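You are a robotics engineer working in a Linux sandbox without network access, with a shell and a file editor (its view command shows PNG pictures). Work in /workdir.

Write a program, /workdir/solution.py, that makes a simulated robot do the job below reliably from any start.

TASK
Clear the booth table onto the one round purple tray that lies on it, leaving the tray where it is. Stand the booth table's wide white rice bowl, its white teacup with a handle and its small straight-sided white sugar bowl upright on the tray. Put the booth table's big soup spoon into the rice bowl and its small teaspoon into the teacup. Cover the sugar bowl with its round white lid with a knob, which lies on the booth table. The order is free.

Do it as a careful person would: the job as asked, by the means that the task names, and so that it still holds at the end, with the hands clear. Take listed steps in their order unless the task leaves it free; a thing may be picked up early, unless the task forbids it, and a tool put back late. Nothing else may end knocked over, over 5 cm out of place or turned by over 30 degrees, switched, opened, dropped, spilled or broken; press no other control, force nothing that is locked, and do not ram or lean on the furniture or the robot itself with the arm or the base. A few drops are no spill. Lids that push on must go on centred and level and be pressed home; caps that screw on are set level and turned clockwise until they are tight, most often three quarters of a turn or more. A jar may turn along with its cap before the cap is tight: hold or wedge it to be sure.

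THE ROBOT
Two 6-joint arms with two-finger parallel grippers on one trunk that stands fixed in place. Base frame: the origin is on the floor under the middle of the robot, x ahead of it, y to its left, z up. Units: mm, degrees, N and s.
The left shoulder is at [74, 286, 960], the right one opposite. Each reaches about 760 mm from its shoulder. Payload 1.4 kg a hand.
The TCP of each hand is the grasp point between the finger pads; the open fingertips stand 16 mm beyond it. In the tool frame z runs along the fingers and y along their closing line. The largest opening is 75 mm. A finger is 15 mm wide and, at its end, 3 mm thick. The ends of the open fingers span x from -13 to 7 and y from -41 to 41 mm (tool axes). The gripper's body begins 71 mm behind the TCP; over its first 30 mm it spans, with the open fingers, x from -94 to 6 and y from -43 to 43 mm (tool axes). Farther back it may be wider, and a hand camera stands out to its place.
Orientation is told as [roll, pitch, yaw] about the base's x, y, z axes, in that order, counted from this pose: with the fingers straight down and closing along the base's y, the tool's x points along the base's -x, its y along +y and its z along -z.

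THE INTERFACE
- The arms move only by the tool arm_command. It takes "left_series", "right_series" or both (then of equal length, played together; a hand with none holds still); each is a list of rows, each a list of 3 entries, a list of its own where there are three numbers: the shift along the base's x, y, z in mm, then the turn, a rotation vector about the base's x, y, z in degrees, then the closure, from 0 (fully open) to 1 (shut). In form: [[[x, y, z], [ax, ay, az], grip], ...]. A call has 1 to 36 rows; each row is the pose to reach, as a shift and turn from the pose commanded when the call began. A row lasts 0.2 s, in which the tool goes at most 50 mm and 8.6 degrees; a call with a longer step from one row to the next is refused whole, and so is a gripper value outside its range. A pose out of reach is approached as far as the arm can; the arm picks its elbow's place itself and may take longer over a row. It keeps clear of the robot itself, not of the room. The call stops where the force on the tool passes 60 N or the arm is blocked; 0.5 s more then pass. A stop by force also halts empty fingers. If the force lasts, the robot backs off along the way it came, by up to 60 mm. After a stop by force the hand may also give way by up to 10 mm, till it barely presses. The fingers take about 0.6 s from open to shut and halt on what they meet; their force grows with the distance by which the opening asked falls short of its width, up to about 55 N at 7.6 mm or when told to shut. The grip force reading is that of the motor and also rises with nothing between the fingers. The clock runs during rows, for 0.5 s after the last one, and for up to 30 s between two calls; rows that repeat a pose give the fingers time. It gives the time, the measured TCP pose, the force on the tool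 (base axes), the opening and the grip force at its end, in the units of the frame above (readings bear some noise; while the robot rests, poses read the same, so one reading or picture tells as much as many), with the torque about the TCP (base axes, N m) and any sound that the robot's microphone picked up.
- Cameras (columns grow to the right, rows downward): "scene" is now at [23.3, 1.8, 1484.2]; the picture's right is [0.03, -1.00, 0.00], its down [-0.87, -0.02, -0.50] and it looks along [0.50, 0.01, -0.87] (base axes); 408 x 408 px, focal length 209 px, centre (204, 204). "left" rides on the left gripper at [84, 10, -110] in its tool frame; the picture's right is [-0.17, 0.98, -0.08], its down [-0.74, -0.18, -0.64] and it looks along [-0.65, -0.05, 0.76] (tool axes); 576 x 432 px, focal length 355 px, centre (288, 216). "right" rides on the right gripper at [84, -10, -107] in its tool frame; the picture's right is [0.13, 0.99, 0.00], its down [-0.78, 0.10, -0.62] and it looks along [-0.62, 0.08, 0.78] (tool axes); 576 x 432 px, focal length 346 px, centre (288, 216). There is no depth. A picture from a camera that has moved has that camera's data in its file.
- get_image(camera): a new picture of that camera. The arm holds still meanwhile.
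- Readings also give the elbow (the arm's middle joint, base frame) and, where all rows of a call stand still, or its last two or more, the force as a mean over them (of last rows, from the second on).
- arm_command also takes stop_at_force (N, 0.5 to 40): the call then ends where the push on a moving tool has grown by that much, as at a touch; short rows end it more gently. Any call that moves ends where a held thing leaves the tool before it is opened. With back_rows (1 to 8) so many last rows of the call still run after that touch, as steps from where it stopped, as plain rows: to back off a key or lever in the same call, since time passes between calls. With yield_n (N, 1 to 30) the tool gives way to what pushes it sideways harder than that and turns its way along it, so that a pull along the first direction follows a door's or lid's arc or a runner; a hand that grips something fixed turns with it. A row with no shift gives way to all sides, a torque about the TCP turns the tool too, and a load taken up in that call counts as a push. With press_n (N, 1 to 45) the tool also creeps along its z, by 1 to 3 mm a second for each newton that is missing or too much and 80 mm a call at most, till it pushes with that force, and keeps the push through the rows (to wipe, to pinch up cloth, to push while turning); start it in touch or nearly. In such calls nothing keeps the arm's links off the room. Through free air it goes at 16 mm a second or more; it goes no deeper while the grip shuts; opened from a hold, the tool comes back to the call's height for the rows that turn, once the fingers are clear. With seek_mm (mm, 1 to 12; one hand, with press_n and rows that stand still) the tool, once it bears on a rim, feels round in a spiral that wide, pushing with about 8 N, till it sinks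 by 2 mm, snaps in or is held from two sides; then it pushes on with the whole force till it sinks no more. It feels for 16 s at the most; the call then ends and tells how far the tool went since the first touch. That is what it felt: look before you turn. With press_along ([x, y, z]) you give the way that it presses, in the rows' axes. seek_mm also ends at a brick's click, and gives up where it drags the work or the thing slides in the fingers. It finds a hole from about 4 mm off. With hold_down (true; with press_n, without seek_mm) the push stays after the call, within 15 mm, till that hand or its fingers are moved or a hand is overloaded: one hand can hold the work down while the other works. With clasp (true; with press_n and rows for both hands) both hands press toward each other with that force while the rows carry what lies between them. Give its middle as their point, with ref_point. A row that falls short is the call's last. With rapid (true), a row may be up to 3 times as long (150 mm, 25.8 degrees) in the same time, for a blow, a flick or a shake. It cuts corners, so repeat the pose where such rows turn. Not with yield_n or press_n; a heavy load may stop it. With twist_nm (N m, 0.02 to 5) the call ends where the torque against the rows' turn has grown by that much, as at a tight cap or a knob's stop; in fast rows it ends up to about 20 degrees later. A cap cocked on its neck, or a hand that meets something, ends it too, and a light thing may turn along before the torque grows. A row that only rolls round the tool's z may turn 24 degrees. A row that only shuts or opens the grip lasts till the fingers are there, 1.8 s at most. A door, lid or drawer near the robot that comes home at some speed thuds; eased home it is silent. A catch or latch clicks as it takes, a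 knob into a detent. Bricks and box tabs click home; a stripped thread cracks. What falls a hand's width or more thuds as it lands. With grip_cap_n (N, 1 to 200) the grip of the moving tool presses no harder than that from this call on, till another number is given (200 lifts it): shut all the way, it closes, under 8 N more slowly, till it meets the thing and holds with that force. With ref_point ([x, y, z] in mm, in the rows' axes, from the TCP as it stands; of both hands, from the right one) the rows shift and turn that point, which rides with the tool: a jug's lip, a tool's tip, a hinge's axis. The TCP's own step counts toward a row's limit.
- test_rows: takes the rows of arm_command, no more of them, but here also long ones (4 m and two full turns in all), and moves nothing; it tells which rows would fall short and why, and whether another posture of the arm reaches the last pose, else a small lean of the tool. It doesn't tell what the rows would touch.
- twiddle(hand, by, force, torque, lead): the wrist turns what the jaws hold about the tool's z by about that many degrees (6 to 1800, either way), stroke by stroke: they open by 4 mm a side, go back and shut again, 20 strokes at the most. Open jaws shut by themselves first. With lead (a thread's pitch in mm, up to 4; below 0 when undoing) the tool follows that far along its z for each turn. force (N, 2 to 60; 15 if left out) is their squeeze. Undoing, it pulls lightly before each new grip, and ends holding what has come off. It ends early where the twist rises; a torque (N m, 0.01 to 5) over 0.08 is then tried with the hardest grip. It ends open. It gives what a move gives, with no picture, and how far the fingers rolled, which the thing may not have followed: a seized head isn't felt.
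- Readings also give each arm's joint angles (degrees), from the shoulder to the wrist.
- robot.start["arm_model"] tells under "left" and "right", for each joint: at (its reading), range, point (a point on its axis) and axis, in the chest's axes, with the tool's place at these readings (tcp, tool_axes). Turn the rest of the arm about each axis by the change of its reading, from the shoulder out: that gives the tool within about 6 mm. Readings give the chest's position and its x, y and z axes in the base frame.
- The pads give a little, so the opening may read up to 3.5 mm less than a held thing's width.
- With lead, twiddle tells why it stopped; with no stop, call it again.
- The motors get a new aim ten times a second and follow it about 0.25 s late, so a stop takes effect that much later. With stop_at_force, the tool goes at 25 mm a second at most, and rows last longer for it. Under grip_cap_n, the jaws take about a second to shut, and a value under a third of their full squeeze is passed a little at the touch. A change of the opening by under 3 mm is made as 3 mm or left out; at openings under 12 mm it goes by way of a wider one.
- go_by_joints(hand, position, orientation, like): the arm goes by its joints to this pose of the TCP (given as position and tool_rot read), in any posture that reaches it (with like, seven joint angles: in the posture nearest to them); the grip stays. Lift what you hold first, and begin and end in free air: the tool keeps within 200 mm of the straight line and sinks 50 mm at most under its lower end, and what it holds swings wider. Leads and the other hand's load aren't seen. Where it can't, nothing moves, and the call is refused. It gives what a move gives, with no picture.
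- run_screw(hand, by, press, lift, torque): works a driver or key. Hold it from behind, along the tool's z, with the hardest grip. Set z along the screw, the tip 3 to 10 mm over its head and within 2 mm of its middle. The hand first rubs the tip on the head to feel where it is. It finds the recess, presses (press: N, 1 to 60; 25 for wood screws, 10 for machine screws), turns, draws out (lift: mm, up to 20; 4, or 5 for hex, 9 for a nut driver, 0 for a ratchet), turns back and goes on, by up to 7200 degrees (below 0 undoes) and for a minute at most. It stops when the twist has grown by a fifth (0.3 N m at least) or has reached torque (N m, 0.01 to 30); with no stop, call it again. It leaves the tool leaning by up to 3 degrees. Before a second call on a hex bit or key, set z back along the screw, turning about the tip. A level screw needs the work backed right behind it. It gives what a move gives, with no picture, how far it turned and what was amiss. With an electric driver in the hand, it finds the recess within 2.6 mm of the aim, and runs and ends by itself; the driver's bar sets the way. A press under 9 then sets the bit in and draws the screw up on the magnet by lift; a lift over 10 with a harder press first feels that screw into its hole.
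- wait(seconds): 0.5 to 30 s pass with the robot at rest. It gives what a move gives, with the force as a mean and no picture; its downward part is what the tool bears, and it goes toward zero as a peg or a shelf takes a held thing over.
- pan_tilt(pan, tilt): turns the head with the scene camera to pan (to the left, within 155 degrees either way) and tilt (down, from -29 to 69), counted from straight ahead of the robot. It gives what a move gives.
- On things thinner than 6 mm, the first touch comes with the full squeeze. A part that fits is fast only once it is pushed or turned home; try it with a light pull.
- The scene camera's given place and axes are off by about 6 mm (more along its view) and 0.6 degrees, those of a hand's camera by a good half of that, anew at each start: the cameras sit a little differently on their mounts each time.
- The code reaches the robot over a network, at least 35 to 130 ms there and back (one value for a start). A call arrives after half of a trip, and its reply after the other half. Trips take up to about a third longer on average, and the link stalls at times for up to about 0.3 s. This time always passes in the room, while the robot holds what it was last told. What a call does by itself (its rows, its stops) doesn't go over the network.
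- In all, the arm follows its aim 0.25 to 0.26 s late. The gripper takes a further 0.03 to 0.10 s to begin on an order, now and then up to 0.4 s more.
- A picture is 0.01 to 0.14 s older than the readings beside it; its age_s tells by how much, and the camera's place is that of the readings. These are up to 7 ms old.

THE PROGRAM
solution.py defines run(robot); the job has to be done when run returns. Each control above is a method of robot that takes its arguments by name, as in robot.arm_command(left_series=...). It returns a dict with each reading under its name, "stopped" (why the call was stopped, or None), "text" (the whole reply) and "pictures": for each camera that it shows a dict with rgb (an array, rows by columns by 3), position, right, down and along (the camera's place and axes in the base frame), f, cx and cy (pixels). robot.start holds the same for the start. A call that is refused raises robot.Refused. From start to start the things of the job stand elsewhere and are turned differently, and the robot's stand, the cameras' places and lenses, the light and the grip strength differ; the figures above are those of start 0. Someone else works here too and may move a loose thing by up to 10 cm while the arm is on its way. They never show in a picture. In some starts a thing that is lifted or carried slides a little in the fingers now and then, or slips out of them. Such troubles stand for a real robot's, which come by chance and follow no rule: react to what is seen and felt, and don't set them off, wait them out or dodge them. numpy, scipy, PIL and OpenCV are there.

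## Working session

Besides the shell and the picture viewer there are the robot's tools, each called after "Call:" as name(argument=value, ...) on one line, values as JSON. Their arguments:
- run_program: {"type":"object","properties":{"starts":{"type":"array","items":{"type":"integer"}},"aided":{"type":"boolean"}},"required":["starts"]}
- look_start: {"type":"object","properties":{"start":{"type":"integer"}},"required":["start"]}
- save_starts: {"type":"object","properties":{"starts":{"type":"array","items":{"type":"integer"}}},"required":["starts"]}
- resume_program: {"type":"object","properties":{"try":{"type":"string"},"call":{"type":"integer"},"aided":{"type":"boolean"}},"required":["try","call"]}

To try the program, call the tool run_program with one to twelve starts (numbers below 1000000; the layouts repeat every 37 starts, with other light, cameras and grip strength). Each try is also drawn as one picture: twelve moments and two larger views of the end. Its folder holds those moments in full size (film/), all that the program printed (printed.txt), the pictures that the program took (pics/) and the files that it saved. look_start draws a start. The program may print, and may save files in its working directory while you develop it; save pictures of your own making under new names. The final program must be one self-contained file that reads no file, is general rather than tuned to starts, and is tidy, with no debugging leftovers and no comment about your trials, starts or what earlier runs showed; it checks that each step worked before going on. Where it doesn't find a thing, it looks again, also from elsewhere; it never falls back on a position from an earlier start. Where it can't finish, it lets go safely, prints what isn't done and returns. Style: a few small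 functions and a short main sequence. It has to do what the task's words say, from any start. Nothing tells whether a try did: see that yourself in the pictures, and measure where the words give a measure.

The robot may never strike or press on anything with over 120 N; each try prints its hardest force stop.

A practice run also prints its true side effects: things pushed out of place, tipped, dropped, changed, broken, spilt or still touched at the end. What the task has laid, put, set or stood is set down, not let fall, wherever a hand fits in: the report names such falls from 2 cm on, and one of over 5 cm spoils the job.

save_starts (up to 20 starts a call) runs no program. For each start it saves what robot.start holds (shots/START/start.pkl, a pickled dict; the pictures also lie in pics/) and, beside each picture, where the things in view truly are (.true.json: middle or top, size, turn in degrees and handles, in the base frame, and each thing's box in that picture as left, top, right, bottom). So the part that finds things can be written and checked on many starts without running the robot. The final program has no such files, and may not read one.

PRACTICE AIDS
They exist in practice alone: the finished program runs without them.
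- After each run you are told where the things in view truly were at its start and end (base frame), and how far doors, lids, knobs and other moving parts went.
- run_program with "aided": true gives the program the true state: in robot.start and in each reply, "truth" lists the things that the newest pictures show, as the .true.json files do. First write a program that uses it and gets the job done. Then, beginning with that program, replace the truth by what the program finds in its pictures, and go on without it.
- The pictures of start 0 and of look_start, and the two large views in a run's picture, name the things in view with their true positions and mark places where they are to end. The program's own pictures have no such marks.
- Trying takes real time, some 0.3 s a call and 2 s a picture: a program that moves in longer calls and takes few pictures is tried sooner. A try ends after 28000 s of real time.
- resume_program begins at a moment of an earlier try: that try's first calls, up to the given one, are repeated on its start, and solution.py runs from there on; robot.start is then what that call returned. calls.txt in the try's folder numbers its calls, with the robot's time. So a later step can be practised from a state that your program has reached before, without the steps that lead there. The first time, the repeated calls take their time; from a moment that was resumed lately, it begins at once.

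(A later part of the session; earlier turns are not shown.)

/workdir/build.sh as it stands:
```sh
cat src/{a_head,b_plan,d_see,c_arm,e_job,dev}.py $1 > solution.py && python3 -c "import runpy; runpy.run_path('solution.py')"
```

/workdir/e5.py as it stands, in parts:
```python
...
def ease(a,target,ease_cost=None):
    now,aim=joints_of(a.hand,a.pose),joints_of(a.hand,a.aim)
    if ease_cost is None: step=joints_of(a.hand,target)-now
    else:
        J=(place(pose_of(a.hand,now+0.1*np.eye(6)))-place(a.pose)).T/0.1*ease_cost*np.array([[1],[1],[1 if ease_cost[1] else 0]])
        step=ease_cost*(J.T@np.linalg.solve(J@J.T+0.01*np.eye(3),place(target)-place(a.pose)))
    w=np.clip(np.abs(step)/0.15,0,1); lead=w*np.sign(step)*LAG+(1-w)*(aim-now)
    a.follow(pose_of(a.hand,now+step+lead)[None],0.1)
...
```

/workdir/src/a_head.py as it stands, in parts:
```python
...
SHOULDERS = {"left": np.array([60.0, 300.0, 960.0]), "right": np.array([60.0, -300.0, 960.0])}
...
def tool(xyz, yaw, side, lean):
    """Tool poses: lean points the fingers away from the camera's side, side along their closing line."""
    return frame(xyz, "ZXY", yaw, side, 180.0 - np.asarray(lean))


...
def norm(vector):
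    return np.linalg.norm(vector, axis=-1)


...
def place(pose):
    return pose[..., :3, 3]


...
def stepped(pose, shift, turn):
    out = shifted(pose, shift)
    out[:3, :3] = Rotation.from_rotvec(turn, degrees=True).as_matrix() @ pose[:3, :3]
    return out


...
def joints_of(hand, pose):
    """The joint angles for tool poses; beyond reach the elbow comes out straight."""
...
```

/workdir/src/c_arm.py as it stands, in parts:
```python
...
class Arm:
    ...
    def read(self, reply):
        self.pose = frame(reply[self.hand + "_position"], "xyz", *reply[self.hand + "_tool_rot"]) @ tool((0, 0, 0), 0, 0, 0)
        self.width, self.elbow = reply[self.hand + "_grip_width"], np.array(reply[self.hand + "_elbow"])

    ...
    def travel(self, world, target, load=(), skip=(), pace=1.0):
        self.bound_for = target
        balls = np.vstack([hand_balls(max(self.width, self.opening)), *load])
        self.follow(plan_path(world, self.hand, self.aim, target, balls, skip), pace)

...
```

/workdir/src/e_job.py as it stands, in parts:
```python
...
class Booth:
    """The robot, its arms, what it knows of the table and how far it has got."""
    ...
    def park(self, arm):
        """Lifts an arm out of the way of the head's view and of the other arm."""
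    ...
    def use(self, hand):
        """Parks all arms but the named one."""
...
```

```bash
cd /workdir && cat src/e_job.py
```

```text
# ---------------------------------------------------------------- looking about

class Booth:
    """The robot, its arms, what it knows of the table and how far it has got."""

    def __init__(self, robot):
        self.robot, self.world, self.done, self.tries = robot, World(), set(), Counter()
        self.facing = robot.start["head pan, tilt"][0]
        self.arms = {hand: Arm(robot, hand) for hand in SHOULDERS}
        self.arm, self.move, self.overview = self.arms["right"], None, None

    def park(self, arm):
        """Lifts an arm out of the way of the head's view and of the other arm."""
        side = np.sign(SHOULDERS[arm.hand][1])
        toward = max(side * self.facing, 0)
        way = np.clip(self.facing + side * (70 + toward), -135, 135)
        rest = tool(SHOULDERS[arm.hand] + (370 + 2 * toward) * level_vector(way) + 120 * UP, way, 0, 30)
        if apart(arm.aim, rest) > 30:
            self.arm = arm
            arm.travel(self.world, rest)

    def use(self, hand):
        """Parks all arms but the named one."""
        for arm in self.arms.values():
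            if arm.hand != hand:
                self.park(arm)
        self.arm = self.arms.get(hand, self.arm)
        return self.arm


def work_area(world, step):
    """Points at the table's height round the tray that a hand can reach."""
    points = grid(place(world.poses["tray"]), 760, step)
    return points[np.min([norm((points - shoulder)[:, :2]) for shoulder in SHOULDERS.values()], 0) < 760]


def bare_places(world):
    """The places beside the tray that lie between things on the table, and so on the table too."""
    ring = level_vector(np.arange(0, 360, 45.0))
    corners = np.vstack([place(pose) + ring * getattr(SHAPES[name], "radius", 15) for name, pose in world.poses.items()])
    points = work_area(world, 50)
    inside = spatial.Delaunay(np.vstack([corners, world.bare])[:, :2]).find_simplex(points[:, :2], tol=0.01) >= 0
    return points[inside & (norm(points - place(world.poses["tray"])) > 260)]


def survey(booth):
    """Looks from the head for the tray, the open dishes and whatever has no known place."""
    world = booth.world
    booth.use(None)
    for pan, tilt in ((0, 60), (0, 50), (40, 55), (-40, 55)):
        booth.robot.pan_tilt(pan=booth.facing + pan, tilt=tilt)
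        picture = booth.robot.get_image(camera="scene")["pictures"]["scene"]
        booth.overview = View(picture, [hull for arm in booth.arms.values() for hull in arm.hulls()])
        score, tray = find_tray(booth.overview)
        if score > LEAST_SPOT:
            break
    else:
        raise Failed("the tray is not in sight")
    world.shift(place(tray) - place(world.poses.setdefault("tray", tray)))
    spot_dishes(booth)
    world.poses.update(share_spots(booth, [name for name in HOMES if name not in world.poses]))
    world.bare = bare_places(world)


def share_spots(booth, names):
    """The poses of those of the things that the head's picture shows, no two at one spot."""
    points = work_area(booth.world, 5)
    options = [likely_spots(booth.overview, booth.world, name, points, 3) + [(LEAST_SPOT, None)] for name in names]

    def worth(choice):
        poses = [pose for _, pose in choice if pose is not None]
        return sum(score for score, _ in choice) - sum(apart(a, b) < 50 for a, b in itertools.combinations(poses, 2))

    best = max(itertools.product(*options), key=worth)
    for name, (score, pose) in zip(names, best): note("survey", name, score, pose)
    return {name: pose for name, (_, pose) in zip(names, best) if pose is not None}


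def spot_dishes(booth):
    """Notes where the open dishes are and which of them stand on the tray's floor."""
    world = booth.world
    names = [dish for name, dish in HOMES.items() if not world.is_raised(name)]
    before = {name: world.poses.pop(name, np.eye(4)) for name in names}
    booth.done -= set(names)
    for name, pose in share_spots(booth, names).items():
        out = apart(pose, world.poses["tray"])
        world.poses[name] = frame(place(pose) + TRAY_FLOOR * UP * (out < SHAPES["tray"].rim), "Z", heading(before[name][:3, 0]))
        if out < TRAY_FLAT:
            booth.done.add(name)


def look(booth, point, hands=tuple(SHOULDERS), like=None):
    """A picture of a point from the hand that sees it best, if possible turned like the given pose."""
    plans = {hand: plan_look(booth.world, hand, booth.arms[hand].sight, point, like) for hand in hands}
    hand = min(plans, key=lambda hand: plans[hand][0] + 0.2 * (hand != booth.arm.hand))
    if not np.isfinite(plans[hand][0]):
        raise Failed("no hand can look there")
    arm = booth.use(hand)
    arm.opening = MAX_OPENING
    arm.travel(booth.world, plans[hand][1])
    return arm.view()


def observe(world, view, name, reach, turn=180, leeway=1.0):
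    """Finds a resting thing in a hand's picture and brings the world in line; gives how far it was off."""
    known = world.poses[name]
    score, pose = find(view, name, known, reach, turn)
    note("observe", name, score, pose, view)
    if score < leeway * LEAST_SCORE[name]:
        raise Failed("the %s is not where it was" % name)
    shift = top_of(name, pose) - top_of(name, known)
    if name not in SPOONS:
        world.shift(shift if norm(shift[:2]) < 28 or name == "tray" else shift * UP)
    world.poses[name] = frame(place(known) + shift, "Z", heading((pose if name in SPOONS else known)[:3, 0]))
    return norm(shift[:2])


def inspect(booth, name, hands=tuple(SHOULDERS), like=None):
    """Looks at a resting thing from above and notes its pose."""
    world = booth.world
    view = look(booth, top_of(name, world.poses[name]), hands, like)
    observe(world, view, name, 60)
    if name == "teacup":
        score, world.poses[name] = turn_by_handle(view, world.poses[name])
        note("handle", name, score, world.poses[name])


def places_to_try(booth, name):
    """Where a thing was, the likely spots in the head's picture, and then those in wide pictures from the hands."""
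    world = booth.world
    if name in world.poses:
        yield world.poses[name]
    yield from (pose for _, pose in likely_spots(booth.overview, world, name, work_area(world, 5), 3))
    for out, swing in ((270, 0), (400, 45), (400, -45), (650, 30), (650, -30), (600, 0)):
        middle = out * level_vector(heading(place(world.poses["tray"])) + swing) + world.table * UP
        with suppress(Failed):
            view = look(booth, middle + 120 * UP)
            yield from (pose for score, pose in likely_spots(view, world, name, grid(middle, 260, 5), 2) if score > 0.25)


def locate(booth, name):
    """Has a hand look at one place after another till it sees the thing."""
    world = booth.world
    for pose in places_to_try(booth, name):
        world.poses[name] = pose
        with suppress(Failed):
            inspect(booth, name)
            others = [other for other in world.poses if other not in (name, "tray", HOMES.get(name))]
            if all(apart(world.poses[name], world.poses[other]) > 40 for other in others):
                return
        del world.poses[name]
    booth.tries[name] += MAX_TRIES // 2
    raise Failed("the %s is nowhere to be seen" % name)


def sight_goal(booth, move):
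    """The goal as the moving hand sees it, by the tray or dish that the thing goes to."""
    world, base = booth.world, HOMES.get(move.name, "tray")
    offset = place(move.goal) - place(world.poses[base])
    point = top_of(base, world.poses[base]) + (0.6 * offset if base == "tray" else 0)
    observe(world, look(booth, point, [move.hand], move.goal @ move.hold), base, 36)
    return shifted(move.goal, place(world.poses[base]) + offset - place(move.goal))


# ---------------------------------------------------------------- taking and leaving

def take(booth, move):
    """Lines the fingers up over a thing, grips it and lifts it."""
    world, arm, name = booth.world, booth.arm, move.name
    arm.opening, hover = GRASP_OPENING, (25 if name in SPOONS else 36) * UP
    arm.travel(world, shifted(world.poses[name] @ move.grasp, hover))
    observe(world, arm.view(), name, 27, 25, CLOSE_UP)
    arm.ease(shifted(world.poses[name] @ move.grasp, 0.8 * hover))
    if observe(world, arm.view(), name, 15, 15, CLOSE_UP) > 14:
        raise Failed("the %s has moved" % name)
    grasp = world.poses[name] @ move.grasp
    if name in SPOONS:
        if not arm.touch_down(grasp, 28):
            raise Failed("the fingers did not meet the table at the %s" % name)
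        grasp[2, 3] = arm.pose[2, 3] + 1
    arm.ease(grasp)
    arm.grip(0)
    note("gripped %.1f" % arm.width, name, 0, arm.pose @ np.linalg.inv(move.hold))
    if not arm.holds():
        raise Failed("the fingers missed the %s" % name)
    world.poses[name] = grasp @ np.linalg.inv(move.hold)
    arm.ease(shifted(grasp, 28 * UP))


def carry(booth, move, target):
    """Takes the held thing to where the tool has this pose."""
    arm, balls = booth.arm, thing_balls(move.name)
    load = np.column_stack([carried(np.linalg.inv(move.hold), balls[:, :3]), balls[:, 3]])
    if arm.holds():
        arm.travel(booth.world, target, [load], (move.name,), 0.6)
    if not arm.holds():
        raise Failed("the %s has left the fingers" % move.name)


def true_hold(arm, view, name, hold):
    """The hold on a round thing as the picture shows it."""
    pinch = carried(hold, np.array([(-3.0, 0.0, 8.0)]))[0]
    score, pose = find_tipped(view, name, arm.pose @ np.linalg.inv(hold), pinch, 6)
    note("held", name, score, pose, view)
    return np.linalg.inv(pose) @ arm.pose if score > CLOSE_UP * LEAST_SCORE[name] else hold


def leaving_pose(arm, hold, goal, near):
    """The tool pose, about as near is turned, that brings the held thing's foot to the goal and as level as can be."""
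    hangs = near @ np.linalg.inv(hold)
    tilt = tilt_between(hangs, goal)
    for most in (12.0, 8.0, 4.0, 0.0):
        pose = stepped(hangs, place(goal) - place(hangs), unit(tilt) * min(norm(tilt), most)) @ hold
        if np.isfinite(strain(arm.hand, shifted(pose, 15 * UP))):
            break
    return pose


def set_down(booth, move, goal):
    """Stands or lays the held thing on the tray or the table."""
    arm, target = booth.arm, goal @ move.hold
    carry(booth, move, shifted(target, 42 * UP))
    if move.name not in SPOONS:
        target = leaving_pose(arm, true_hold(arm, arm.view(), move.name, move.hold), goal, target)
    arm.ease(shifted(target, 28 * UP))
    if not arm.touch_down(target, 28):
        raise Failed("the %s met nothing to stand on" % move.name)
    booth.world.poses[move.name] = goal
    note("down", move.name, 0, arm.pose @ np.linalg.inv(move.hold))
    arm.ease(shifted(arm.pose, 0.5 * UP))
    arm.let_go(40 * UP)


def put_in(booth, move, goal):
    """Lowers the held spoon into its dish and leaves it leaning on the rim."""
    world, arm, dish = booth.world, booth.arm, HOMES[move.name]
    target = goal @ move.hold
    carry(booth, move, shifted(target, 75 * UP))
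    view = arm.view()
    note("below", dish, *find(view, dish, world.poses[dish], 27), view)
    note("goal", move.name, 0, goal)
    arm.ease(shifted(target, 55 * UP))
    arm.ease(shifted(target, 22 * UP))
    touched = arm.touch_down(target, 8)
    note("down %s" % touched, move.name, 0, arm.pose @ np.linalg.inv(move.hold), arm.view())
    world.poses[move.name] = goal
    arm.let_go(-40 * arm.pose[:3, 2])
    view = look(booth, top_of(dish, world.poses[dish]))
    note("after", dish, *find(view, dish, world.poses[dish], 27), view)


def line_up_lid(arm, move, bowl):
    """Brings the held lid over the sugar bowl's rim, both in one picture; gives the bowl's pose and the tool's at the seat."""
    hold, target = move.hold, move.goal @ move.hold
    for reach, height in ((27, 34), (6, 26), (6, 14)):
        view = arm.view()
        hold = true_hold(arm, view, "lid", hold)
        view.hide(carried(arm.pose @ np.linalg.inv(hold), lid_hull()))
        score, seen = find(view, "sugar bowl", bowl, reach) if reach > 6 else fit(view, "sugar bowl", bowl, (1, 1, 1, 0.5, 0.5, 0))
        note("under", "sugar bowl", score, seen, view)
        if score < CLOSE_UP * LEAST_SCORE["sugar bowl"]:
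            raise Failed("the sugar bowl is not under the lid")
        bowl = seen
        target = leaving_pose(arm, hold, bowl @ frame(LID_SEAT * UP), move.goal @ move.hold)
        arm.ease(shifted(target, height * bowl[:3, 2]))
    return bowl, target


def put_on(booth, move, goal):
    """Sets the held lid on the sugar bowl and sees that it lies level in the rim."""
    world, arm = booth.world, booth.arm
    carry(booth, move, shifted(goal @ move.hold, 48 * UP))
    bowl, target = line_up_lid(arm, move, shifted(goal, -LID_SEAT * UP))
    for height in (8, 3, -2):
        arm.ease(shifted(target, height * bowl[:3, 2]), 0.1)
        say("   lid at", height, place(arm.pose) - place(target), SPY.show("lid"), SPY.show("sugar bowl"))
    world.shift(place(bowl) - place(world.poses["sugar bowl"]))
    world.poses["lid"] = frame(place(bowl) + LID_SEAT * UP)
    arm.let_go(28 * UP)
    view = arm.view()
    score, lid = find_tipped(view, "lid", bowl @ frame(LID_SEAT * UP), SHAPES["lid"].height * UP, 9)
    note("seated", "lid", score, lid, view)
    say("   lid tilt", norm(tilt_between(bowl, lid)).round(1), carried(np.linalg.inv(bowl) @ lid, 8.5 * UP[None])[0], SPY.show("lid"), SPY.show("sugar bowl"))
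    if score < CLOSE_UP * LEAST_SCORE["lid"] or norm(tilt_between(bowl, lid)) > 4.5:
        raise Failed("the lid does not lie level on the sugar bowl")


def carry_out(booth, move):
    """Looks at the goal and at the thing with the hand that moves it, takes it and leaves it."""
    world, name, planned = booth.world, move.name, booth.world.poses[move.name]
    booth.move = move
    goal = sight_goal(booth, move) if move.final and not world.is_raised(name) else None
    inspect(booth, name, [move.hand], planned @ move.grasp)
    if apart(planned, world.poses[name]) > 40 or norm(turn_between(planned, world.poses[name])) > 25:
        raise Failed("the %s has moved" % name)
    take(booth, move)
    if goal is None:
        goal = shifted(move.goal, place(world.poses[name] @ move.hold) - place(planned @ move.grasp))
    leave = set_down if name in DISHES or not move.final else put_in if name in SPOONS else put_on
    leave(booth, move, goal)


def recover(booth):
    """After a step has failed: puts back what the hand still holds, else lowers it where it is, and lifts the hand."""
    world, arm, move = booth.world, booth.arm, booth.move
    world.failed.append(arm.bound_for)
    with suppress(Failed):
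        if arm.holds():
            set_down(booth, move, world.poses[move.name])
    with suppress(Failed):
        if arm.holds():
            arm.touch_down(arm.pose, arm.pose[2, 3] - world.table)
    with suppress(Failed):
        arm.let_go(30 * UP)


# ---------------------------------------------------------------- the job

def next_move(booth):
    """The next move that the job needs, or None: the dishes first, then the lid and the spoons."""
    world = booth.world
    left = [name for name in JOB if name not in booth.done and booth.tries[name] < MAX_TRIES
            and (name in DISHES or HOMES[name] in booth.done)]
    dishes = [name for name in left if name in DISHES]
    if not left:
        return None
    if not dishes:
        locate(booth, left[0])
        return plan_move(world, left[0], *seats_in(left[0], world.poses[HOMES[left[0]]]))
    for name in dishes:
        if name not in world.poses or (name == "teacup" and not booth.tries):
            locate(booth, name)
    return plan_dish(world, dishes)


def step(booth):
    """Looks the table over and moves one thing; tells whether there was any to move."""
    survey(booth)
    move = next_move(booth)
    if move is None:
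        return False
    booth.tries[move.name] += 1
    say("MOVE", move.name, move.hand, "%.1f" % move.cost, "" if move.final else "RELAY", tool_angles(booth.world.poses[move.name] @ move.grasp), tool_angles(move.goal @ move.hold))
    if not np.isfinite(move.cost):
        raise Failed("no hand can move the %s" % move.name)
    carry_out(booth, move)
    if move.final and move.name in HOMES:
        booth.done.add(move.name)
    return True


def run(robot):
    booth = Booth(robot)
    for _ in range(MAX_STEPS):
        try:
            if not step(booth):
                break
        except Failed as trouble:
            say("Trouble:", trouble)
            recover(booth)
    for name in JOB:
        if name not in booth.done:
            print("Not done: the %s is not %s the %s." % (name, "in" if name in SPOONS else "on", HOMES.get(name, "tray")))
```

```bash
cd /workdir && cat src/d_see.py
```

```text
# ---------------------------------------------------------------- seeing

def box_corners(low, high):
    return np.array(list(itertools.product(*zip(low, high))), float)


def hand_hulls(pose, opening):
    """The corners of convex bodies that cover the gripper's body and its fingers."""
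    finger = np.vstack([box_corners((-12, -1, 16), (6, 5, 17)), box_corners((-60, -1, -72), (6, 34, -52))])
    hulls = [box_corners((-94, -opening / 2 - 36, -105), (6, opening / 2 + 30, -62))]
    return [carried(pose, hull) for hull in hulls + [(finger + (0, opening / 2, 0)) * (1, side, 1) for side in (-1, 1)]]


def lid_hull():
    ring = level_vector(np.arange(0, 360, 20.0))
    return np.vstack([34 * ring, 40 * ring + 6 * UP, 40 * ring + 11 * UP, 11 * ring + 36 * UP])


class View:
    """A picture, its camera, and the part of it that the robot does not hide."""

    def __init__(self, picture, hulls=()):
        self.axes = np.transpose([picture["right"], picture["down"], picture["along"]])
        self.eye, self.f = np.array(picture["position"]), picture["f"]
        self.centre = np.array([picture["cx"], picture["cy"]]) - 0.5
        self.rgb = np.asarray(picture["rgb"], np.float32) + 4
        self.light = np.log(self.rgb.mean(2))
        self.shown = np.ones(self.light.shape, np.float32)
        for hull in [box_corners(PLATE_MIDDLE - PLATE_HALF, PLATE_MIDDLE + PLATE_HALF), *hulls]:
            self.hide(hull)

    def hide(self, hull):
        points = np.linspace(hull[:, None], hull[None], 30).reshape(-1, 3)
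        points = points[(points - self.eye) @ self.axes[:, 2] > 10]
        if len(points):
            cv2.fillConvexPoly(self.shown, cv2.convexHull(np.int32(self.pixels(points))), 0)

    def pixels(self, points):
        local = ((points - self.eye).reshape(-1, 3) @ self.axes).reshape(points.shape)
        return local[..., :2] * (self.f / np.maximum(local[..., 2:], 1)) + self.centre

    def scale(self, point):
        """The size of a pixel at this point."""
        return max((point - self.eye) @ self.axes[:, 2], 90) / self.f

    def sample(self, image, points):
        pixels = np.float32(self.pixels(points)).reshape(1, -1, 2)
        parts = [cv2.remap(image, pixels[:, k:k + 30000], None, cv2.INTER_LINEAR) for k in range(0, pixels.shape[1], 30000)]
        return np.hstack(parts).reshape(points.shape[:-1] + image.shape[2:])

    def marks(self, scale, level=0.25):
        """How much each pixel stands out from its surroundings, from 0 to 1."""
        ground = np.log(cv2.medianBlur(np.uint8(self.rgb - 4), 2 * int(20 / scale + 4) + 1) + 4.0)
        square = ((np.log(self.rgb) - ground) ** 2).mean(2)
        return np.float32(square / (square + level ** 2))

    def showing(self, name, scale):
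        """An image in which the named thing is bright."""
        if name in SPOONS:
            return 0.2 * ndimage.grey_closing(self.marks(scale, 0.35), 2 * int(1.2 / scale) + 1)
        return np.log(self.rgb) @ (0.7, -1.0, 0.3) if name == "tray" else self.light

    def edges(self, showing, blur, sharp=False):
        """The edges of the picture's brightness, and those of an image that shows a thing bright."""
        plain = self.edges_of(self.light, blur, sharp)
        return plain, plain if showing is self.light else self.edges_of(showing, blur, sharp)

    def edges_of(self, light, blur, sharp):
        """For each pixel, the way its edge runs in space with the bright side to the left, and whether it is shown.
        Strong edges count little more than weak ones; if sharp, they count fully only along their crest."""
        down, right = (ndimage.gaussian_filter(light, blur, order) for order in ((1, 0), (0, 1)))
        v, u = (np.indices(light.shape) - self.centre[::-1, None, None]) / self.f
        way = np.cross(np.dstack([u, v, np.ones_like(u)]), np.dstack([right, down, -right * u - down * v])) @ self.axes.T
        slope = np.hypot(right, down) * blur * 2.5
        crest = ndimage.maximum_filter(slope, 2 * int(1.7 * blur) + 1) if sharp else slope
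        way *= (self.shown * slope / (crest + 0.07) / (norm(way) + 1e-9))[..., None]
        return np.float32(np.dstack([way, self.shown]))


def curve(points, swell, bright, both_sides=False):
    """Rows (point, tangent, swell, bright) of an outline that has the thing to its left and lies swell outside the points."""
    tangents = np.gradient(points, axis=0, edge_order=2)
    rows = np.column_stack(np.broadcast_arrays(*points.T, *tangents.T, swell, bright, both_sides))
    return np.vstack([rows, rows * (1, 1, 1, -1, -1, -1, 1, 1, 1)]) if both_sides else rows


def handle_line(name, count):
    """Points along a spoon's arched handle, from its end to its neck."""
    shape, part = SHAPES[name], np.linspace(0, 1, count)
    end, neck = shape.handle[0] - shape.length / 2, shape.length / 2 - 2 * shape.head[0] - 4
    return np.column_stack([end + part * (neck - end), 0 * part, 3 + (shape.top - 5) * np.sin(2.3 * part)])


def outline_of(name, detail=1):
    """The edges by which a thing is known, in its own axes."""
    shape, ring = SHAPES[name], level_vector(np.arange(0, 360, 15 / detail))
    if name in SPOONS:
        handle = handle_line(name, 12 * detail)
        width = np.interp(np.linspace(0, 1, len(handle)), (0.2, 1), shape.handle)
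        head = (ring * (*shape.head, 0) + (shape.length / 2 - shape.head[0], 0, 0.55 * shape.top))[::2]
        tip = shape.handle[0] * level_vector(np.linspace(140, 220, 1 + 2 * detail)) + handle[0]
        return np.vstack([part for bright in (0, 1)
                          for part in (curve(handle, width, bright, True), curve(head, 0.5, bright), curve(tip, 0.5, bright))])
    rim = curve(shape.rim * ring + shape.height * UP, shape.lip, 1, name in DISHES)
    return np.vstack([rim, curve(5.5 * ring[::3] + KNOB_HEIGHT * UP, 4.5, 0)]) if name == "lid" else rim


def flanks(profile, eye, count):
    """The outline rows where rays from the eye graze a round body with this profile."""
    out, up = interpolate.pchip_interpolate(range(len(profile)), profile, np.linspace(0, len(profile) - 1, count)).T
    slant = -np.gradient(out) / np.gradient(up)
    cosine = (out + slant * (up - eye[2])) / norm(eye[:2])
    out, up, slant, cosine = np.tile(np.array([out, up, slant, cosine])[:, np.abs(cosine) < 1], 2)[..., None]
    ways = level_vector(heading(eye) + np.degrees(np.arccos(cosine[:, 0])) * np.repeat((-1, 1), len(out) // 2))
    points = out * ways + up * UP
    return np.pad(np.hstack([points, np.cross(ways + slant * UP, points - eye)]), ((0, 0), (0, 3)))


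def outline_in(view, name, pose, detail, blur):
    """A thing's outline as a view shows it in about this pose: with its flanks, less what it hides itself,
    and with the two sides of thin parts moved apart by the blur."""
    outline, profile = outline_of(name, detail), np.array(getattr(SHAPES[name], "profile", ()))
    outline[:, 6] = np.where(outline[:, 8], (outline[:, 6] ** 4 + blur ** 4) ** 0.25, outline[:, 6])
    eye = carried(np.linalg.inv(pose), view.eye[None])[0]
    if not len(profile) or norm(eye) > 380:
        return outline
    outline = np.vstack([outline, flanks(profile, eye, 12 * detail)])
    before = outline[:, :3] + np.arange(4, 90, 4)[:, None, None] * unit(eye - outline[:, :3])
    inside = np.interp(before[..., 2] + outline[:, 6], profile[:, 1], profile[:, 0], 0, 0) > norm(before[..., :2]) + 1
    return outline[~inside.any(0)]


def evidence(view, edges, outline, poses, shifts=np.zeros(3)):
    """How well the edges bear out an outline at each of the poses, from 0 to 1; what is hidden counts little."""
    total = shown = 0.0
    for bright in np.unique(outline[:, 7]):
        rows = outline[outline[:, 7] == bright]
        points, tangents = carried(poses, rows[:, :3]), rows[:, 3:6] @ np.swapaxes(poses[..., :3, :3], -1, -2)
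        rays = unit(points - view.eye)
        outward = unit(np.cross(rays, tangents))
        found = view.sample(edges[int(bright)], points + rows[:, 6:7] * outward + shifts)
        along = np.einsum("...k,...k", found[..., :3], np.cross(outward, rays))
        if not bright:
            along = 2 * np.abs(along) - 1.15 * np.sqrt(np.einsum("...k,...k", found[..., :3], found[..., :3]))
        total, shown = total + along.sum(-1), shown + found[..., 3].sum(-1)
    return total / (0.7 * shown + 0.3 * len(outline))


def peaks(points, scores, spacing, count):
    """The indices of the best points that keep this spacing."""
    found, left = [], np.argsort(-scores)
    while len(left) and len(found) < count:
        found.append(left[0])
        left = left[norm(points[left] - points[left[0]]) > spacing]
    return found


def search(view, name, poses, shifts, step, count):
    """The likeliest poses of a thing among these poses under these shifts, which lie step apart."""
    usual = shifted(poses[len(poses) // 2], shifts.mean(0))
    scale = view.scale(place(usual))
    blur = max(0.55 * step / scale, 0.7)
    edges, outline = view.edges(view.showing(name, scale), blur), outline_in(view, name, usual, 1, np.hypot(blur, 0.6) * scale)
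    parts = np.array_split(shifts[:, None, None], 1 + len(shifts) * len(poses) // 2000)
    scores = np.vstack([evidence(view, edges, outline, poses, part) for part in parts])
    return [shifted(poses[scores[k].argmax()], shifts[k]) for k in peaks(shifts, scores.max(1), 4 * step, count)]


def fit(view, name, pose, spread, pivot=None):
    """The score and the pose near this one that suits the picture best; spread is how far it may be off in each of six ways."""
    scale, random = view.scale(place(pose)), np.random.default_rng(0)
    mean, cover, light, found = np.zeros(6), np.eye(6), view.showing(name, scale), pose
    pivot = outline_of(name)[:, :3].mean(0) if pivot is None else pivot
    for blur, sharp in zip(np.clip(np.array([2.0, 1.0, 1.0]) / scale, 0.7, (9, 9, 1.2)), (False, True, True)):
        edges, outline = view.edges(light, blur, sharp), outline_in(view, name, found, 3, np.hypot(blur, 0.6) * scale)
        cover = 2 * cover
        for _ in range(6):
            draws = np.clip(np.vstack([mean, random.multivariate_normal(mean, cover, 200)]), -3.5, 3.5)
            steps = draws * spread
            poses = pose @ frame(pivot + steps[:, :3], "XYZ", *steps[:, 3:].T) @ frame(-pivot)
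            order = np.argsort(draws ** 2 @ (0.001, 0.001, 0.003, 0.003, 0.003, 0.001) - evidence(view, edges, outline, poses))
            best, found = draws[order[:25]], poses[order[0]]
            mean, cover = best.mean(0), (best - mean).T @ (best - mean) / len(best)
    return evidence(view, view.edges(light, blur), outline, found), found


def find(view, name, near, reach, turn=180):
    """The score and pose of a thing in a hand's picture, within this reach and turn of a pose."""
    if name in SPOONS:
        turns, heights, spread = np.arange(-turn, turn, 5), (0,), (5, 2, 4, 0, 1.5, 2)
        groups = [near @ frame((0, 0, 0), "Z", part) for part in (turns[abs(turns) < 90], turns[abs(turns) >= 90]) if len(part)]
    else:
        groups, heights, spread = [near[None]], (-14, -5, 4, 13, 22), (4, 4, 6, 4, 4, 0)
    step = 6 if name == "tray" else 3
    guesses = [guess for poses in groups for guess in search(view, name, poses, grid(0, reach, step, heights), step, 3)]
    return best_of(fit(view, name, guess, spread) for guess in guesses)


def find_tipped(view, name, near, pivot, reach):
    """The score and pose of a round thing that may have tipped about a point in its own axes and slid a little."""
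    tipped = near @ frame(pivot, "XY", *combinations(range(-24, 25, 4), range(-24, 25, 4))) @ frame(-pivot)
    guesses = [near, *search(view, name, tipped, grid(0, reach, 3, (-6, -3, 0, 3, 6)), 3, 1)]
    steady, moved = (fit(view, name, guess, (2, 2, 2, 4, 4, 0), pivot) for guess in guesses)
    return moved if moved[0] > steady[0] + 0.08 else steady


def best_of(found):
    return max(found, key=lambda pair: pair[0])


def find_tray(view):
    """The score and pose of the purple tray within the robot's reach, in the head's picture."""
    guesses = search(view, "tray", frame([(300, 0, TABLE_HEIGHT)]), grid(0, 900, 15, (-40, 0, 40)), 15, 3)
    return best_of(fit(view, "tray", guess, (8, 8, 30, 0, 0, 0)) for guess in guesses)


def turn_by_handle(view, cup):
    """The score of the teacup's handle, and the cup's pose with its x axis along the handle."""
    outline = curve(np.linspace((48, 0, 52), (64, 0, 48), 8), 4.0, 1, True)
    poses = cup @ frame((0, 0, 0), "Z", np.arange(0, 360, 1.5))
    scores = evidence(view, view.edges(view.light, 1.2), outline, poses)
    return scores.max(), poses[scores.argmax()]


def spoon_marks(view, marks, name, poses):
    """How much the picture shows a thin mark with a head on plain ground at each of the poses."""
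    shape, ring, margin = SHAPES[name], level_vector(np.arange(0, 360, 60.0)), 8 + 2.5 * view.scale(place(poses).mean(0))
    head = np.array([shape.length / 2 - shape.head[0], 0, 0.6 * shape.top])
    handle = handle_line(name, 10)
    body = carried(poses, np.vstack([handle, head + 0.6 * ring * (*shape.head, 0)]))
    ground = carried(poses, np.vstack([handle[:8:2] + (0, margin, 0), handle[:8:2] - (0, margin, 0), handle[0] - (margin + 5, 0, 0),
                                       head + np.delete(ring, 3, 0) * (shape.head[0] + margin, shape.head[1] + margin, 0)]))
    light, shown = view.sample(view.light, ground), view.sample(view.shown, ground) + 1e-3
    usual = np.average(light, 1, shown)
    uneven = np.average(view.sample(marks, ground) + 2 * np.abs(light - usual[:, None]), 1, shown)
    return view.sample(marks, body).mean(1) / (0.7 * view.sample(view.shown, body).mean(1) + 0.3) - uneven


def round_spots(view, world, name, points, count):
    """The likeliest scores and poses of a dish or the lid in the head's picture."""
    points = points[clearance(world, frame(points), np.array([(0, 0, 20, 20)]), (name,), table=False) > 0]
    if name == "lid":
        light = view.sample(ndimage.uniform_filter(view.light, 7), points + 15 * UP)
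        points = points[light >= np.percentile(light, 75)]
    guesses = search(view, name, frame([points.mean(0)]), points - points.mean(0), 5, count)
    return sorted((fit(view, name, guess, (3, 3, 0, 0, 0, 0)) for guess in guesses), key=lambda pair: -pair[0])


def spoon_spots(view, world, name, points, count):
    """The likeliest scores and poses of a spoon in the head's picture."""
    marks = view.marks(view.scale(points.mean(0))) * view.shown
    poses = standing(points[view.sample(ndimage.maximum_filter(marks, 3), points + 8 * UP) > 0.4], 9)
    poses = poses[clearance(world, poses, thing_balls(name)[::2], (name,), table=False) > -4]
    scores = spoon_marks(view, marks, name, poses) if len(poses) else np.empty(0)
    return [(scores[k], poses[k]) for k in peaks(place(poses), scores, 90, count)]


def likely_spots(view, world, name, points, count):
    return (spoon_spots if name in SPOONS else round_spots)(view, world, name, points, count)
```

```bash
cd /workdir && ls; ls runs | tail -20; ls runs/013_start0; head -c 1500 runs/013_start0/calls.txt; echo; sed -n 1,60p runs/013_start0/trace.txt
```

```text
base.py
build.sh
e1.py
e2.py
e3.py
e4.py
e5.py
kin.py
lab.py
mont.py
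pics
q.py
runs
shots
showlog.py
simplan.py
sl.py
solution.py
src
src_012
src_old
start0
t_cal.py
t_hand.py
t_held.py
t_marks.py
t_prof.py
t_round.py
t_scene.py
t_spoon.py
truth.py
v
vis.py
008_start3
008_start4
008_start6
008_start7
008_start9
009_start0
009_start2
009_start41
010_start0
010_start2
010_start41
011_start0
011_start2
011_start41
012_start0
012_start1
013_start0
013_start1
013_start2
013_start3
calls.txt
film
film.png
log.pkl
pics
printed.txt
solution.py
trace.txt
1 4.4 s arm_command
2 7.4 s arm_command
3 8.5 s pan_tilt
4 8.6 s get_image
5 19.4 s arm_command
6 19.5 s get_image
7 32.4 s arm_command
8 32.5 s get_image
9 35.5 s arm_command
10 35.5 s get_image
11 37.6 s arm_command
12 37.6 s get_image
13 39.7 s arm_command
14 39.8 s get_image
15 42.0 s arm_command
16 43.5 s arm_command
17 45.5 s arm_command
18 48.5 s arm_command
19 48.6 s get_image
20 50.5 s arm_command
21 51.9 s arm_command
22 53.1 s arm_command
23 54.3 s arm_command
24 55.7 s arm_command
25 57.1 s arm_command
26 59.1 s arm_command
27 63.7 s arm_command
28 64.8 s pan_tilt
29 64.9 s get_image
30 74.8 s arm_command
31 74.9 s get_image
32 77.7 s arm_command
33 77.8 s get_image
34 80.2 s arm_command
35 80.3 s get_image
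36 82.4 s arm_command
37 82.5 s get_image
38 84.8 s arm_command
39 86.8 s arm_command
40 91.6 s arm_command
41 92.7 s pan_tilt
42 92.8 s get_image
43 102.8 s arm_command
44 102.9 s get_image
45 106.3 s arm_command
46 106.5 s get_image
47 109.1 s arm_command
48 109.2 s get_image
49 111.2 s arm_command
50 111.3 s get_image
51 113.6 s arm_command
52 115.0 s arm_command
53 117.2 s arm_command
54 122.6 s arm_command
55 122.7 s get_image
56 124.5 s arm_command
57 125.9 s arm_command
58 127.1 s arm_command
59 128.3 s arm_command
60 129.8 s arm_command
61 131.4 s arm_command
62 133.4 s arm_command
63 137.8 s arm_command
64 138.9 s pan_tilt
65 139.1 s get_image
66 149.5 s arm_command
67 149.6 s get_image
68 153.4 s arm_command
69 153.5 s get_image
70 156.0 s arm_command
1 4.4 l 19 [-97.5 600.6  76.1] [171.3, 655.4, 1076.6] [0.4, -29.0, 72.9] F [3.3, 5.7, 4.2] w 75.1 0.0 
2 7.4 r 12 [ -47.3 -159.4   78.5] [196.1, -642.6, 1075.5] [0.3, -29.1, -68.2] F [1.0, -2.3, 1.2] w 75.1 0.1 
4 image scene 
#   4 survey sugar bowl 0.77 [449.6  19.9 781.2] yaw 0 tilt [0. 0.] ([444.0, 28.0, 782.0], 61.0, 0, [749.0, 814.0])
#   4 survey teacup 0.73 [ 355.5 -136.3  779.7] yaw 0 tilt [0. 0.] ([350.0, -115.0, 780.0], 103.0, 0, [749.0, 811.0])
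#   4 survey rice bowl 0.66 [ 505.6 -215.4  778.7] yaw 0 tilt [0. 0.] ([500.0, -204.0, 779.0], -30.0, 0, [749.0, 809.0])
#   4 survey lid 0.70 [ 598.3 -350.5  766.7] yaw 0 tilt [0. 0.] ([596.0, -339.0, 768.0], 43.0, 0, [750.0, 786.0])
#   4 survey teaspoon 0.66 [269.7 185.6 755.7] yaw -171 tilt [0. 0.] ([264.0, 190.0, 757.0], -174.0, 0, [749.0, 764.0])
#   4 survey soup spoon 0.74 [544.7 265.6 757.7] yaw -135 tilt [0. 0.] ([543.0, 274.0, 759.0], -132.0, 0, [749.0, 768.0])
5 19.4 r 28 [ 134.   542.8 -117.3] [329.3, -101.7, 959.1] [0.5, 29.4, 134.8] F [3.1, 4.7, 0.8] w 75.1 0.0 
6 image right 
#   6 observe teacup 0.81 [ 350.4 -111.6  796.1] yaw 0 tilt [1.  4.6] ([350.0, -115.0, 780.0], 103.0, 0, [749.0, 811.0])
#   6 handle teacup 0.78 [ 352.7 -112.1  796. ] yaw 105 tilt [0. 0.] ([350.0, -115.0, 780.0], 103.0, 0, [749.0, 811.0])
# 6 MOVE rice bowl right 0.3  [30. 18. 20.] [-15.  18.  20.]
7 32.4 r 23 [236.4  43.9 -46.6] [564.1, -58.3, 910.1] [20.6, -17.9, -21.7] F [13.2, 5.4, 0.5] w 75.1 0.0 
8 image right 
#   8 observe tray 0.59 [751.2 -37.5 779.3] yaw -0 tilt [ 0.6 -2.9] ([746.0, -49.0, 764.0], 61.0, 0, [749.0, 778.0])
9 35.5 r 9 [ -95.8 -196.2   48.8] [469.3, -251.7, 960.2] [10.7, -9.4, 28.2] F [-4.6, 1.0, -2.9] w 75.1 0.1 
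10 image right 
#   10 observe rice bowl 0.80 [ 505.8 -206.7  786.6] yaw 0 tilt [-0.4 -2.3] ([500.0, -204.0, 779.0], -30.0, 0, [749.0, 809.0])
11 37.6 r 5 [  60.3   -4.8 -119.7] [529.8, -258.2, 851.4] [18.4, -19.3, 23.9] F [-1.2, 0.4, 2.0] w 35.9 0.1 
12 image right 
#   12 observe rice bowl 0.67 [ 502.6 -207.5  780.2] yaw 0 tilt [-0.2 -3. ] ([500.0, -204.0, 779.0], -30.0, 0, [749.0, 809.0])
13 39.7 r 5 [ -6.   -1.8 -19.8] [525.1, -260.1, 830.0] [18.7, -18.7, 23.6] F [2.8, 0.7, 0.9] w 35.9 0.1 
14 image right 
#   14 observe rice bowl 0.60 [ 501.8 -206.4  780. ] yaw 0 tilt [-0.5 -3.6] ([500.0, -204.0, 779.0], -30.0, 0, [749.0, 809.0])
15 42.0 r 6 [ -1.9   3.3 -28.9] [525.1, -257.7, 803.9] [19.2, -19.0, 23.6] F [-1.1, 0.9, 2.7] w 35.9 0.0 
16 43.5 r 3 [0. 0. 0.] [524.9, -258.8, 802.3] [18.5, -18.7, 23.9] F [-2.5, 0.1, 1.1] w 8.4 55.1 
#   16 gripped 8.4 rice bowl 0.00 [ 499.1 -207.1  779.1] yaw 0 tilt [-0.6  0. ] ([499.0, -202.0, 788.0], -31.0, 11, [744.0, 832.0])
17 45.5 r 7 [ 5.9 -1.8 43.8] [523.1, -261.0, 822.4] [18.9, -17.9, 23.5] F [-3.2, 0.5, -4.0] w 8.4 54.8 
18 48.5 r 12 [ 77.7 172.4  23.1] [599.6, -92.7, 855.0] [17.2, -18.1, -20.5] F [4.9, 1.7, -1.9] w 8.4 55.0 
19 image right 
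#   19 held rice bowl 0.43 [620.3 -32.2 839.6] yaw -44 tilt [ 6.1 -1.2] ([620.0, -45.0, 828.0], -76.0, 7, [790.0, 865.0])
20 50.5 r 5 [ -4.9  -6.  -23.5] [596.9, -98.2, 834.8] [12.9, -17.9, -19.4] F [1.7, -0.2, -0.9] w 8.4 55.0 
21 51.9 r 4 [2.  3.1 0.3] [594.4, -96.6, 819.7] [12.6, -17.4, -19.3] F [10.7, 2.9, -2.7] w 8.4 54.5 
22 53.1 r 3 [ 1.8 -4.1 -3.7] [596.5, -98.6, 817.4] [12.9, -17.7, -19.6] F [9.0, 3.0, -2.1] w 8.4 55.4 
23 54.3 r 3 [1.6 4.5 0.2] [598.1, -96.0, 819.9] [13.2, -18.2, -19.5] F [-2.2, -1.1, -3.1] w 8.4 55.1 
#   23 down rice bowl 0.00 [615.5 -43.2 791.7] yaw -45 tilt [-4.9  2.7] ([618.0, -49.0, 789.0], -76.0, 4, [752.0, 825.0])
24 55.7 r 4 [-6.3 -4.4 -5.1] [592.9, -98.3, 816.6] [12.3, -17.3, -19.3] F [-3.2, -1.6, -2.5] w 8.4 55.1 
25 57.1 r 3 [0. 0. 0.] [594.9, -97.2, 819.5] [12.7, -17.7, -19.4] F [-0.2, 0.3, -1.8] w 24.3 0.1 
26 59.1 r 7 [-8.1 -3.5 38.9] [590.6, -98.9, 859.9] [12.7, -17.8, -19.3] F [-3.7, -1.1, -1.9] w 24.3 0.1 
27 63.7 r 20 [-396.7 -547.2  209.3] [196.6, -645.6, 1075.9] [-0.1, -29.6, -68.7] F [2.4, -2.7, 2.4] w 24.3 0.0 
29 image scene 
#   29 survey sugar bowl 0.78 [449.1  19.9 781.8] yaw 0 tilt [0. 0.] ([444.0, 28.0, 782.0], 61.0, 0, [749.0, 814.0])
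#   29 survey teacup 0.71 [ 355.5 -136.3  780.3] yaw 0 tilt [0. 0.] ([350.0, -115.0, 780.0], 103.0, 0, [749.0, 811.0])
#   29 survey rice bowl 0.69 [622.4 -61.5 779.3] yaw 0 tilt [0. 0.] ([612.0, -50.0, 783.0], -77.0, 0, [753.0, 813.0])
# 29 MOVE sugar bowl right 1.5  [ -0. -10.  48.] [ -0. -10.  48.]
30 74.8 r 19 [ 418.3  496.2 -187.7] [615.9, -146.3, 898.7] [-10.9, -30.3, 20.4] F [-4.0, -1.6, -0.5] w 75.1 0.1 
31 image right 
#   31 observe tray 0.51 [756.2 -45.3 774.3] yaw -0 tilt [ 0.5 -1.9] ([746.0, -49.0, 764.0], 61.0, 0, [749.0, 778.0])
32 77.7 r 9 [-244.8  174.3   61.5] [369.3, 28.6, 947.3] [-10.7, -19.1, 18.8] F [7.2, 8.9, 2.9] w 75.1 0.1 
33 image right 
#   33 observe sugar bowl 0.86 [444.7  43.7 792.7] yaw -0 tilt [ 1.5 -3.4] ([444.0, 28.0, 782.0], 61.0, 0, [749.0, 814.0])
34 80.2 r 7 [  71.1  -21.6 -101.5] [441.3, 9.6, 861.6] [-12.7, -47.7, 9.6] F [-0.7, 0.0, 2.4] w 35.9 0.0 
35 image right 
#   35 observe sugar bowl 0.43 [452.8  53.1 816. ] yaw -1 tilt [-7.9  5.7] ([444.0, 28.0, 782.0], 61.0, 0, [749.0, 814.0])
36 82.4 r 5 [14.3 11.9 12.8] [452.3, 18.1, 867.8] [-14.9, -46.7, 11.1] F [-3.3, -4.0, -0.1] w 35.9 0.1 
37 image right 
#   37 observe sugar bowl 0.27 [443.6  47.3 823.3] yaw -0 tilt [-2.9  8.1] ([444.0, 28.0, 782.0], 61.0, 0, [749.0, 814.0])
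# 37 Trouble: the sugar bowl is not where it was
```

```bash
cd /workdir && cat e5.py | head -40; cat > e6.py <<'EOF'
def main(robot):
    booth=Booth(robot); rows=[]; rnd=np.random.default_rng(1)
    booth.use(None)
    for hand in ('right','left'):
        arm=booth.arms[hand]; s=np.sign(SHOULDERS[hand][1])
        a=arm.aim
        rot=Rotation.from_matrix((a@np.linalg.inv(tool((0,0,0),0,0,0)))[:3,:3]).as_euler('xyz',degrees=True)
        before=arm.pose
        r=robot.go_by_joints(hand=hand,position=place(a).tolist(),orientation=rot.tolist(),like=robot.last[hand+'_joint angles'])
        print({k:v for k,v in r.items() if k in('time','stopped')}, [l for l in r['text'].split('\n') if not l.startswith(('left_','right_','chest','head'))])
        arm.read(r); print(place(a),place(before),place(arm.pose))
        for xyz,yaw,lean in (((640,s*40,930),-s*15,20),((480,s*100,900),0,0)):
            T=tool(xyz,yaw,0,lean)
            arm.travel(booth.world,T)
            rows.append((hand,'travel',T,arm.aim,arm.pose,robot.last[hand+'_joint angles'],robot.last[hand+'_wrist_force'],robot.last[hand+'_wrist_torque']))
            for k in range(16):
                G=stepped(T,rnd.normal(0,5,3),rnd.normal(0,1.0,3))
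                arm.ease(G)
                rows.append((hand,'ease',G,arm.aim,arm.pose,robot.last[hand+'_joint angles'],robot.last[hand+'_wrist_force'],robot.last[hand+'_wrist_torque']))
            e=np.array([place(r[4])-place(r[2]) for r in rows[-16:]]); print(hand,xyz,joints_of(hand,T),'mean',e.mean(0),'sd',e.std(0),'max',norm(e).max().round(1))
        booth.park(arm)
    pickle.dump(rows,open('rows.pkl','wb'))
EOF
bash build.sh e6.py
```

```text
LAG=np.array([0.22,0.8,0.4,0.3,0.33,0.3])
def ease(a,target,ease_cost=None):
    now,aim=joints_of(a.hand,a.pose),joints_of(a.hand,a.aim)
    if ease_cost is None: step=joints_of(a.hand,target)-now
    else:
        J=(place(pose_of(a.hand,now+0.1*np.eye(6)))-place(a.pose)).T/0.1*ease_cost*np.array([[1],[1],[1 if ease_cost[1] else 0]])
        step=ease_cost*(J.T@np.linalg.solve(J@J.T+0.01*np.eye(3),place(target)-place(a.pose)))
    w=np.clip(np.abs(step)/0.15,0,1); lead=w*np.sign(step)*LAG+(1-w)*(aim-now)
    a.follow(pose_of(a.hand,now+step+lead)[None],0.1)
def main(robot):
    rng=np.random.default_rng(1)
    arms={h:Arm(robot,h) for h in SHOULDERS}
    for a in arms.values(): park(a,World(990),0)
    for h,r,lean,yaw in (('right',600,40,0),('left',480,15,30)):
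        a=arms[h]; way=20 if h=='right' else -25; E=[]
        T=tool(SHOULDERS[h]*(1,1,0)+r*level_vector(way)+880*UP,way+yaw,0,lean)
        a.travel(World(800),T)
        for k in range(7):
            G=shifted(T,rng.normal(0,12,3)); e=[]; err=lambda: e.append((place(a.pose)-place(G))@frame((0,0,0),'Z',way)[:3,:3])
            ease(a,G); err(); ease(a,G); err()
            for _ in range(2): ease(a,G,np.array([0,0,0,1,1,0])); err()
            G=shifted(G,-10*UP); ease(a,G,np.array([0,1,0,1,1,0])); err()
            for _ in range(2): ease(a,G,np.array([0,0,0,1,1,0])); err()
            E.append(e)
        print(h,*np.sqrt((np.array(E)**2).mean(0))); print('  mean',*np.array(E).mean(0))
        park(a,World(800),0)
```

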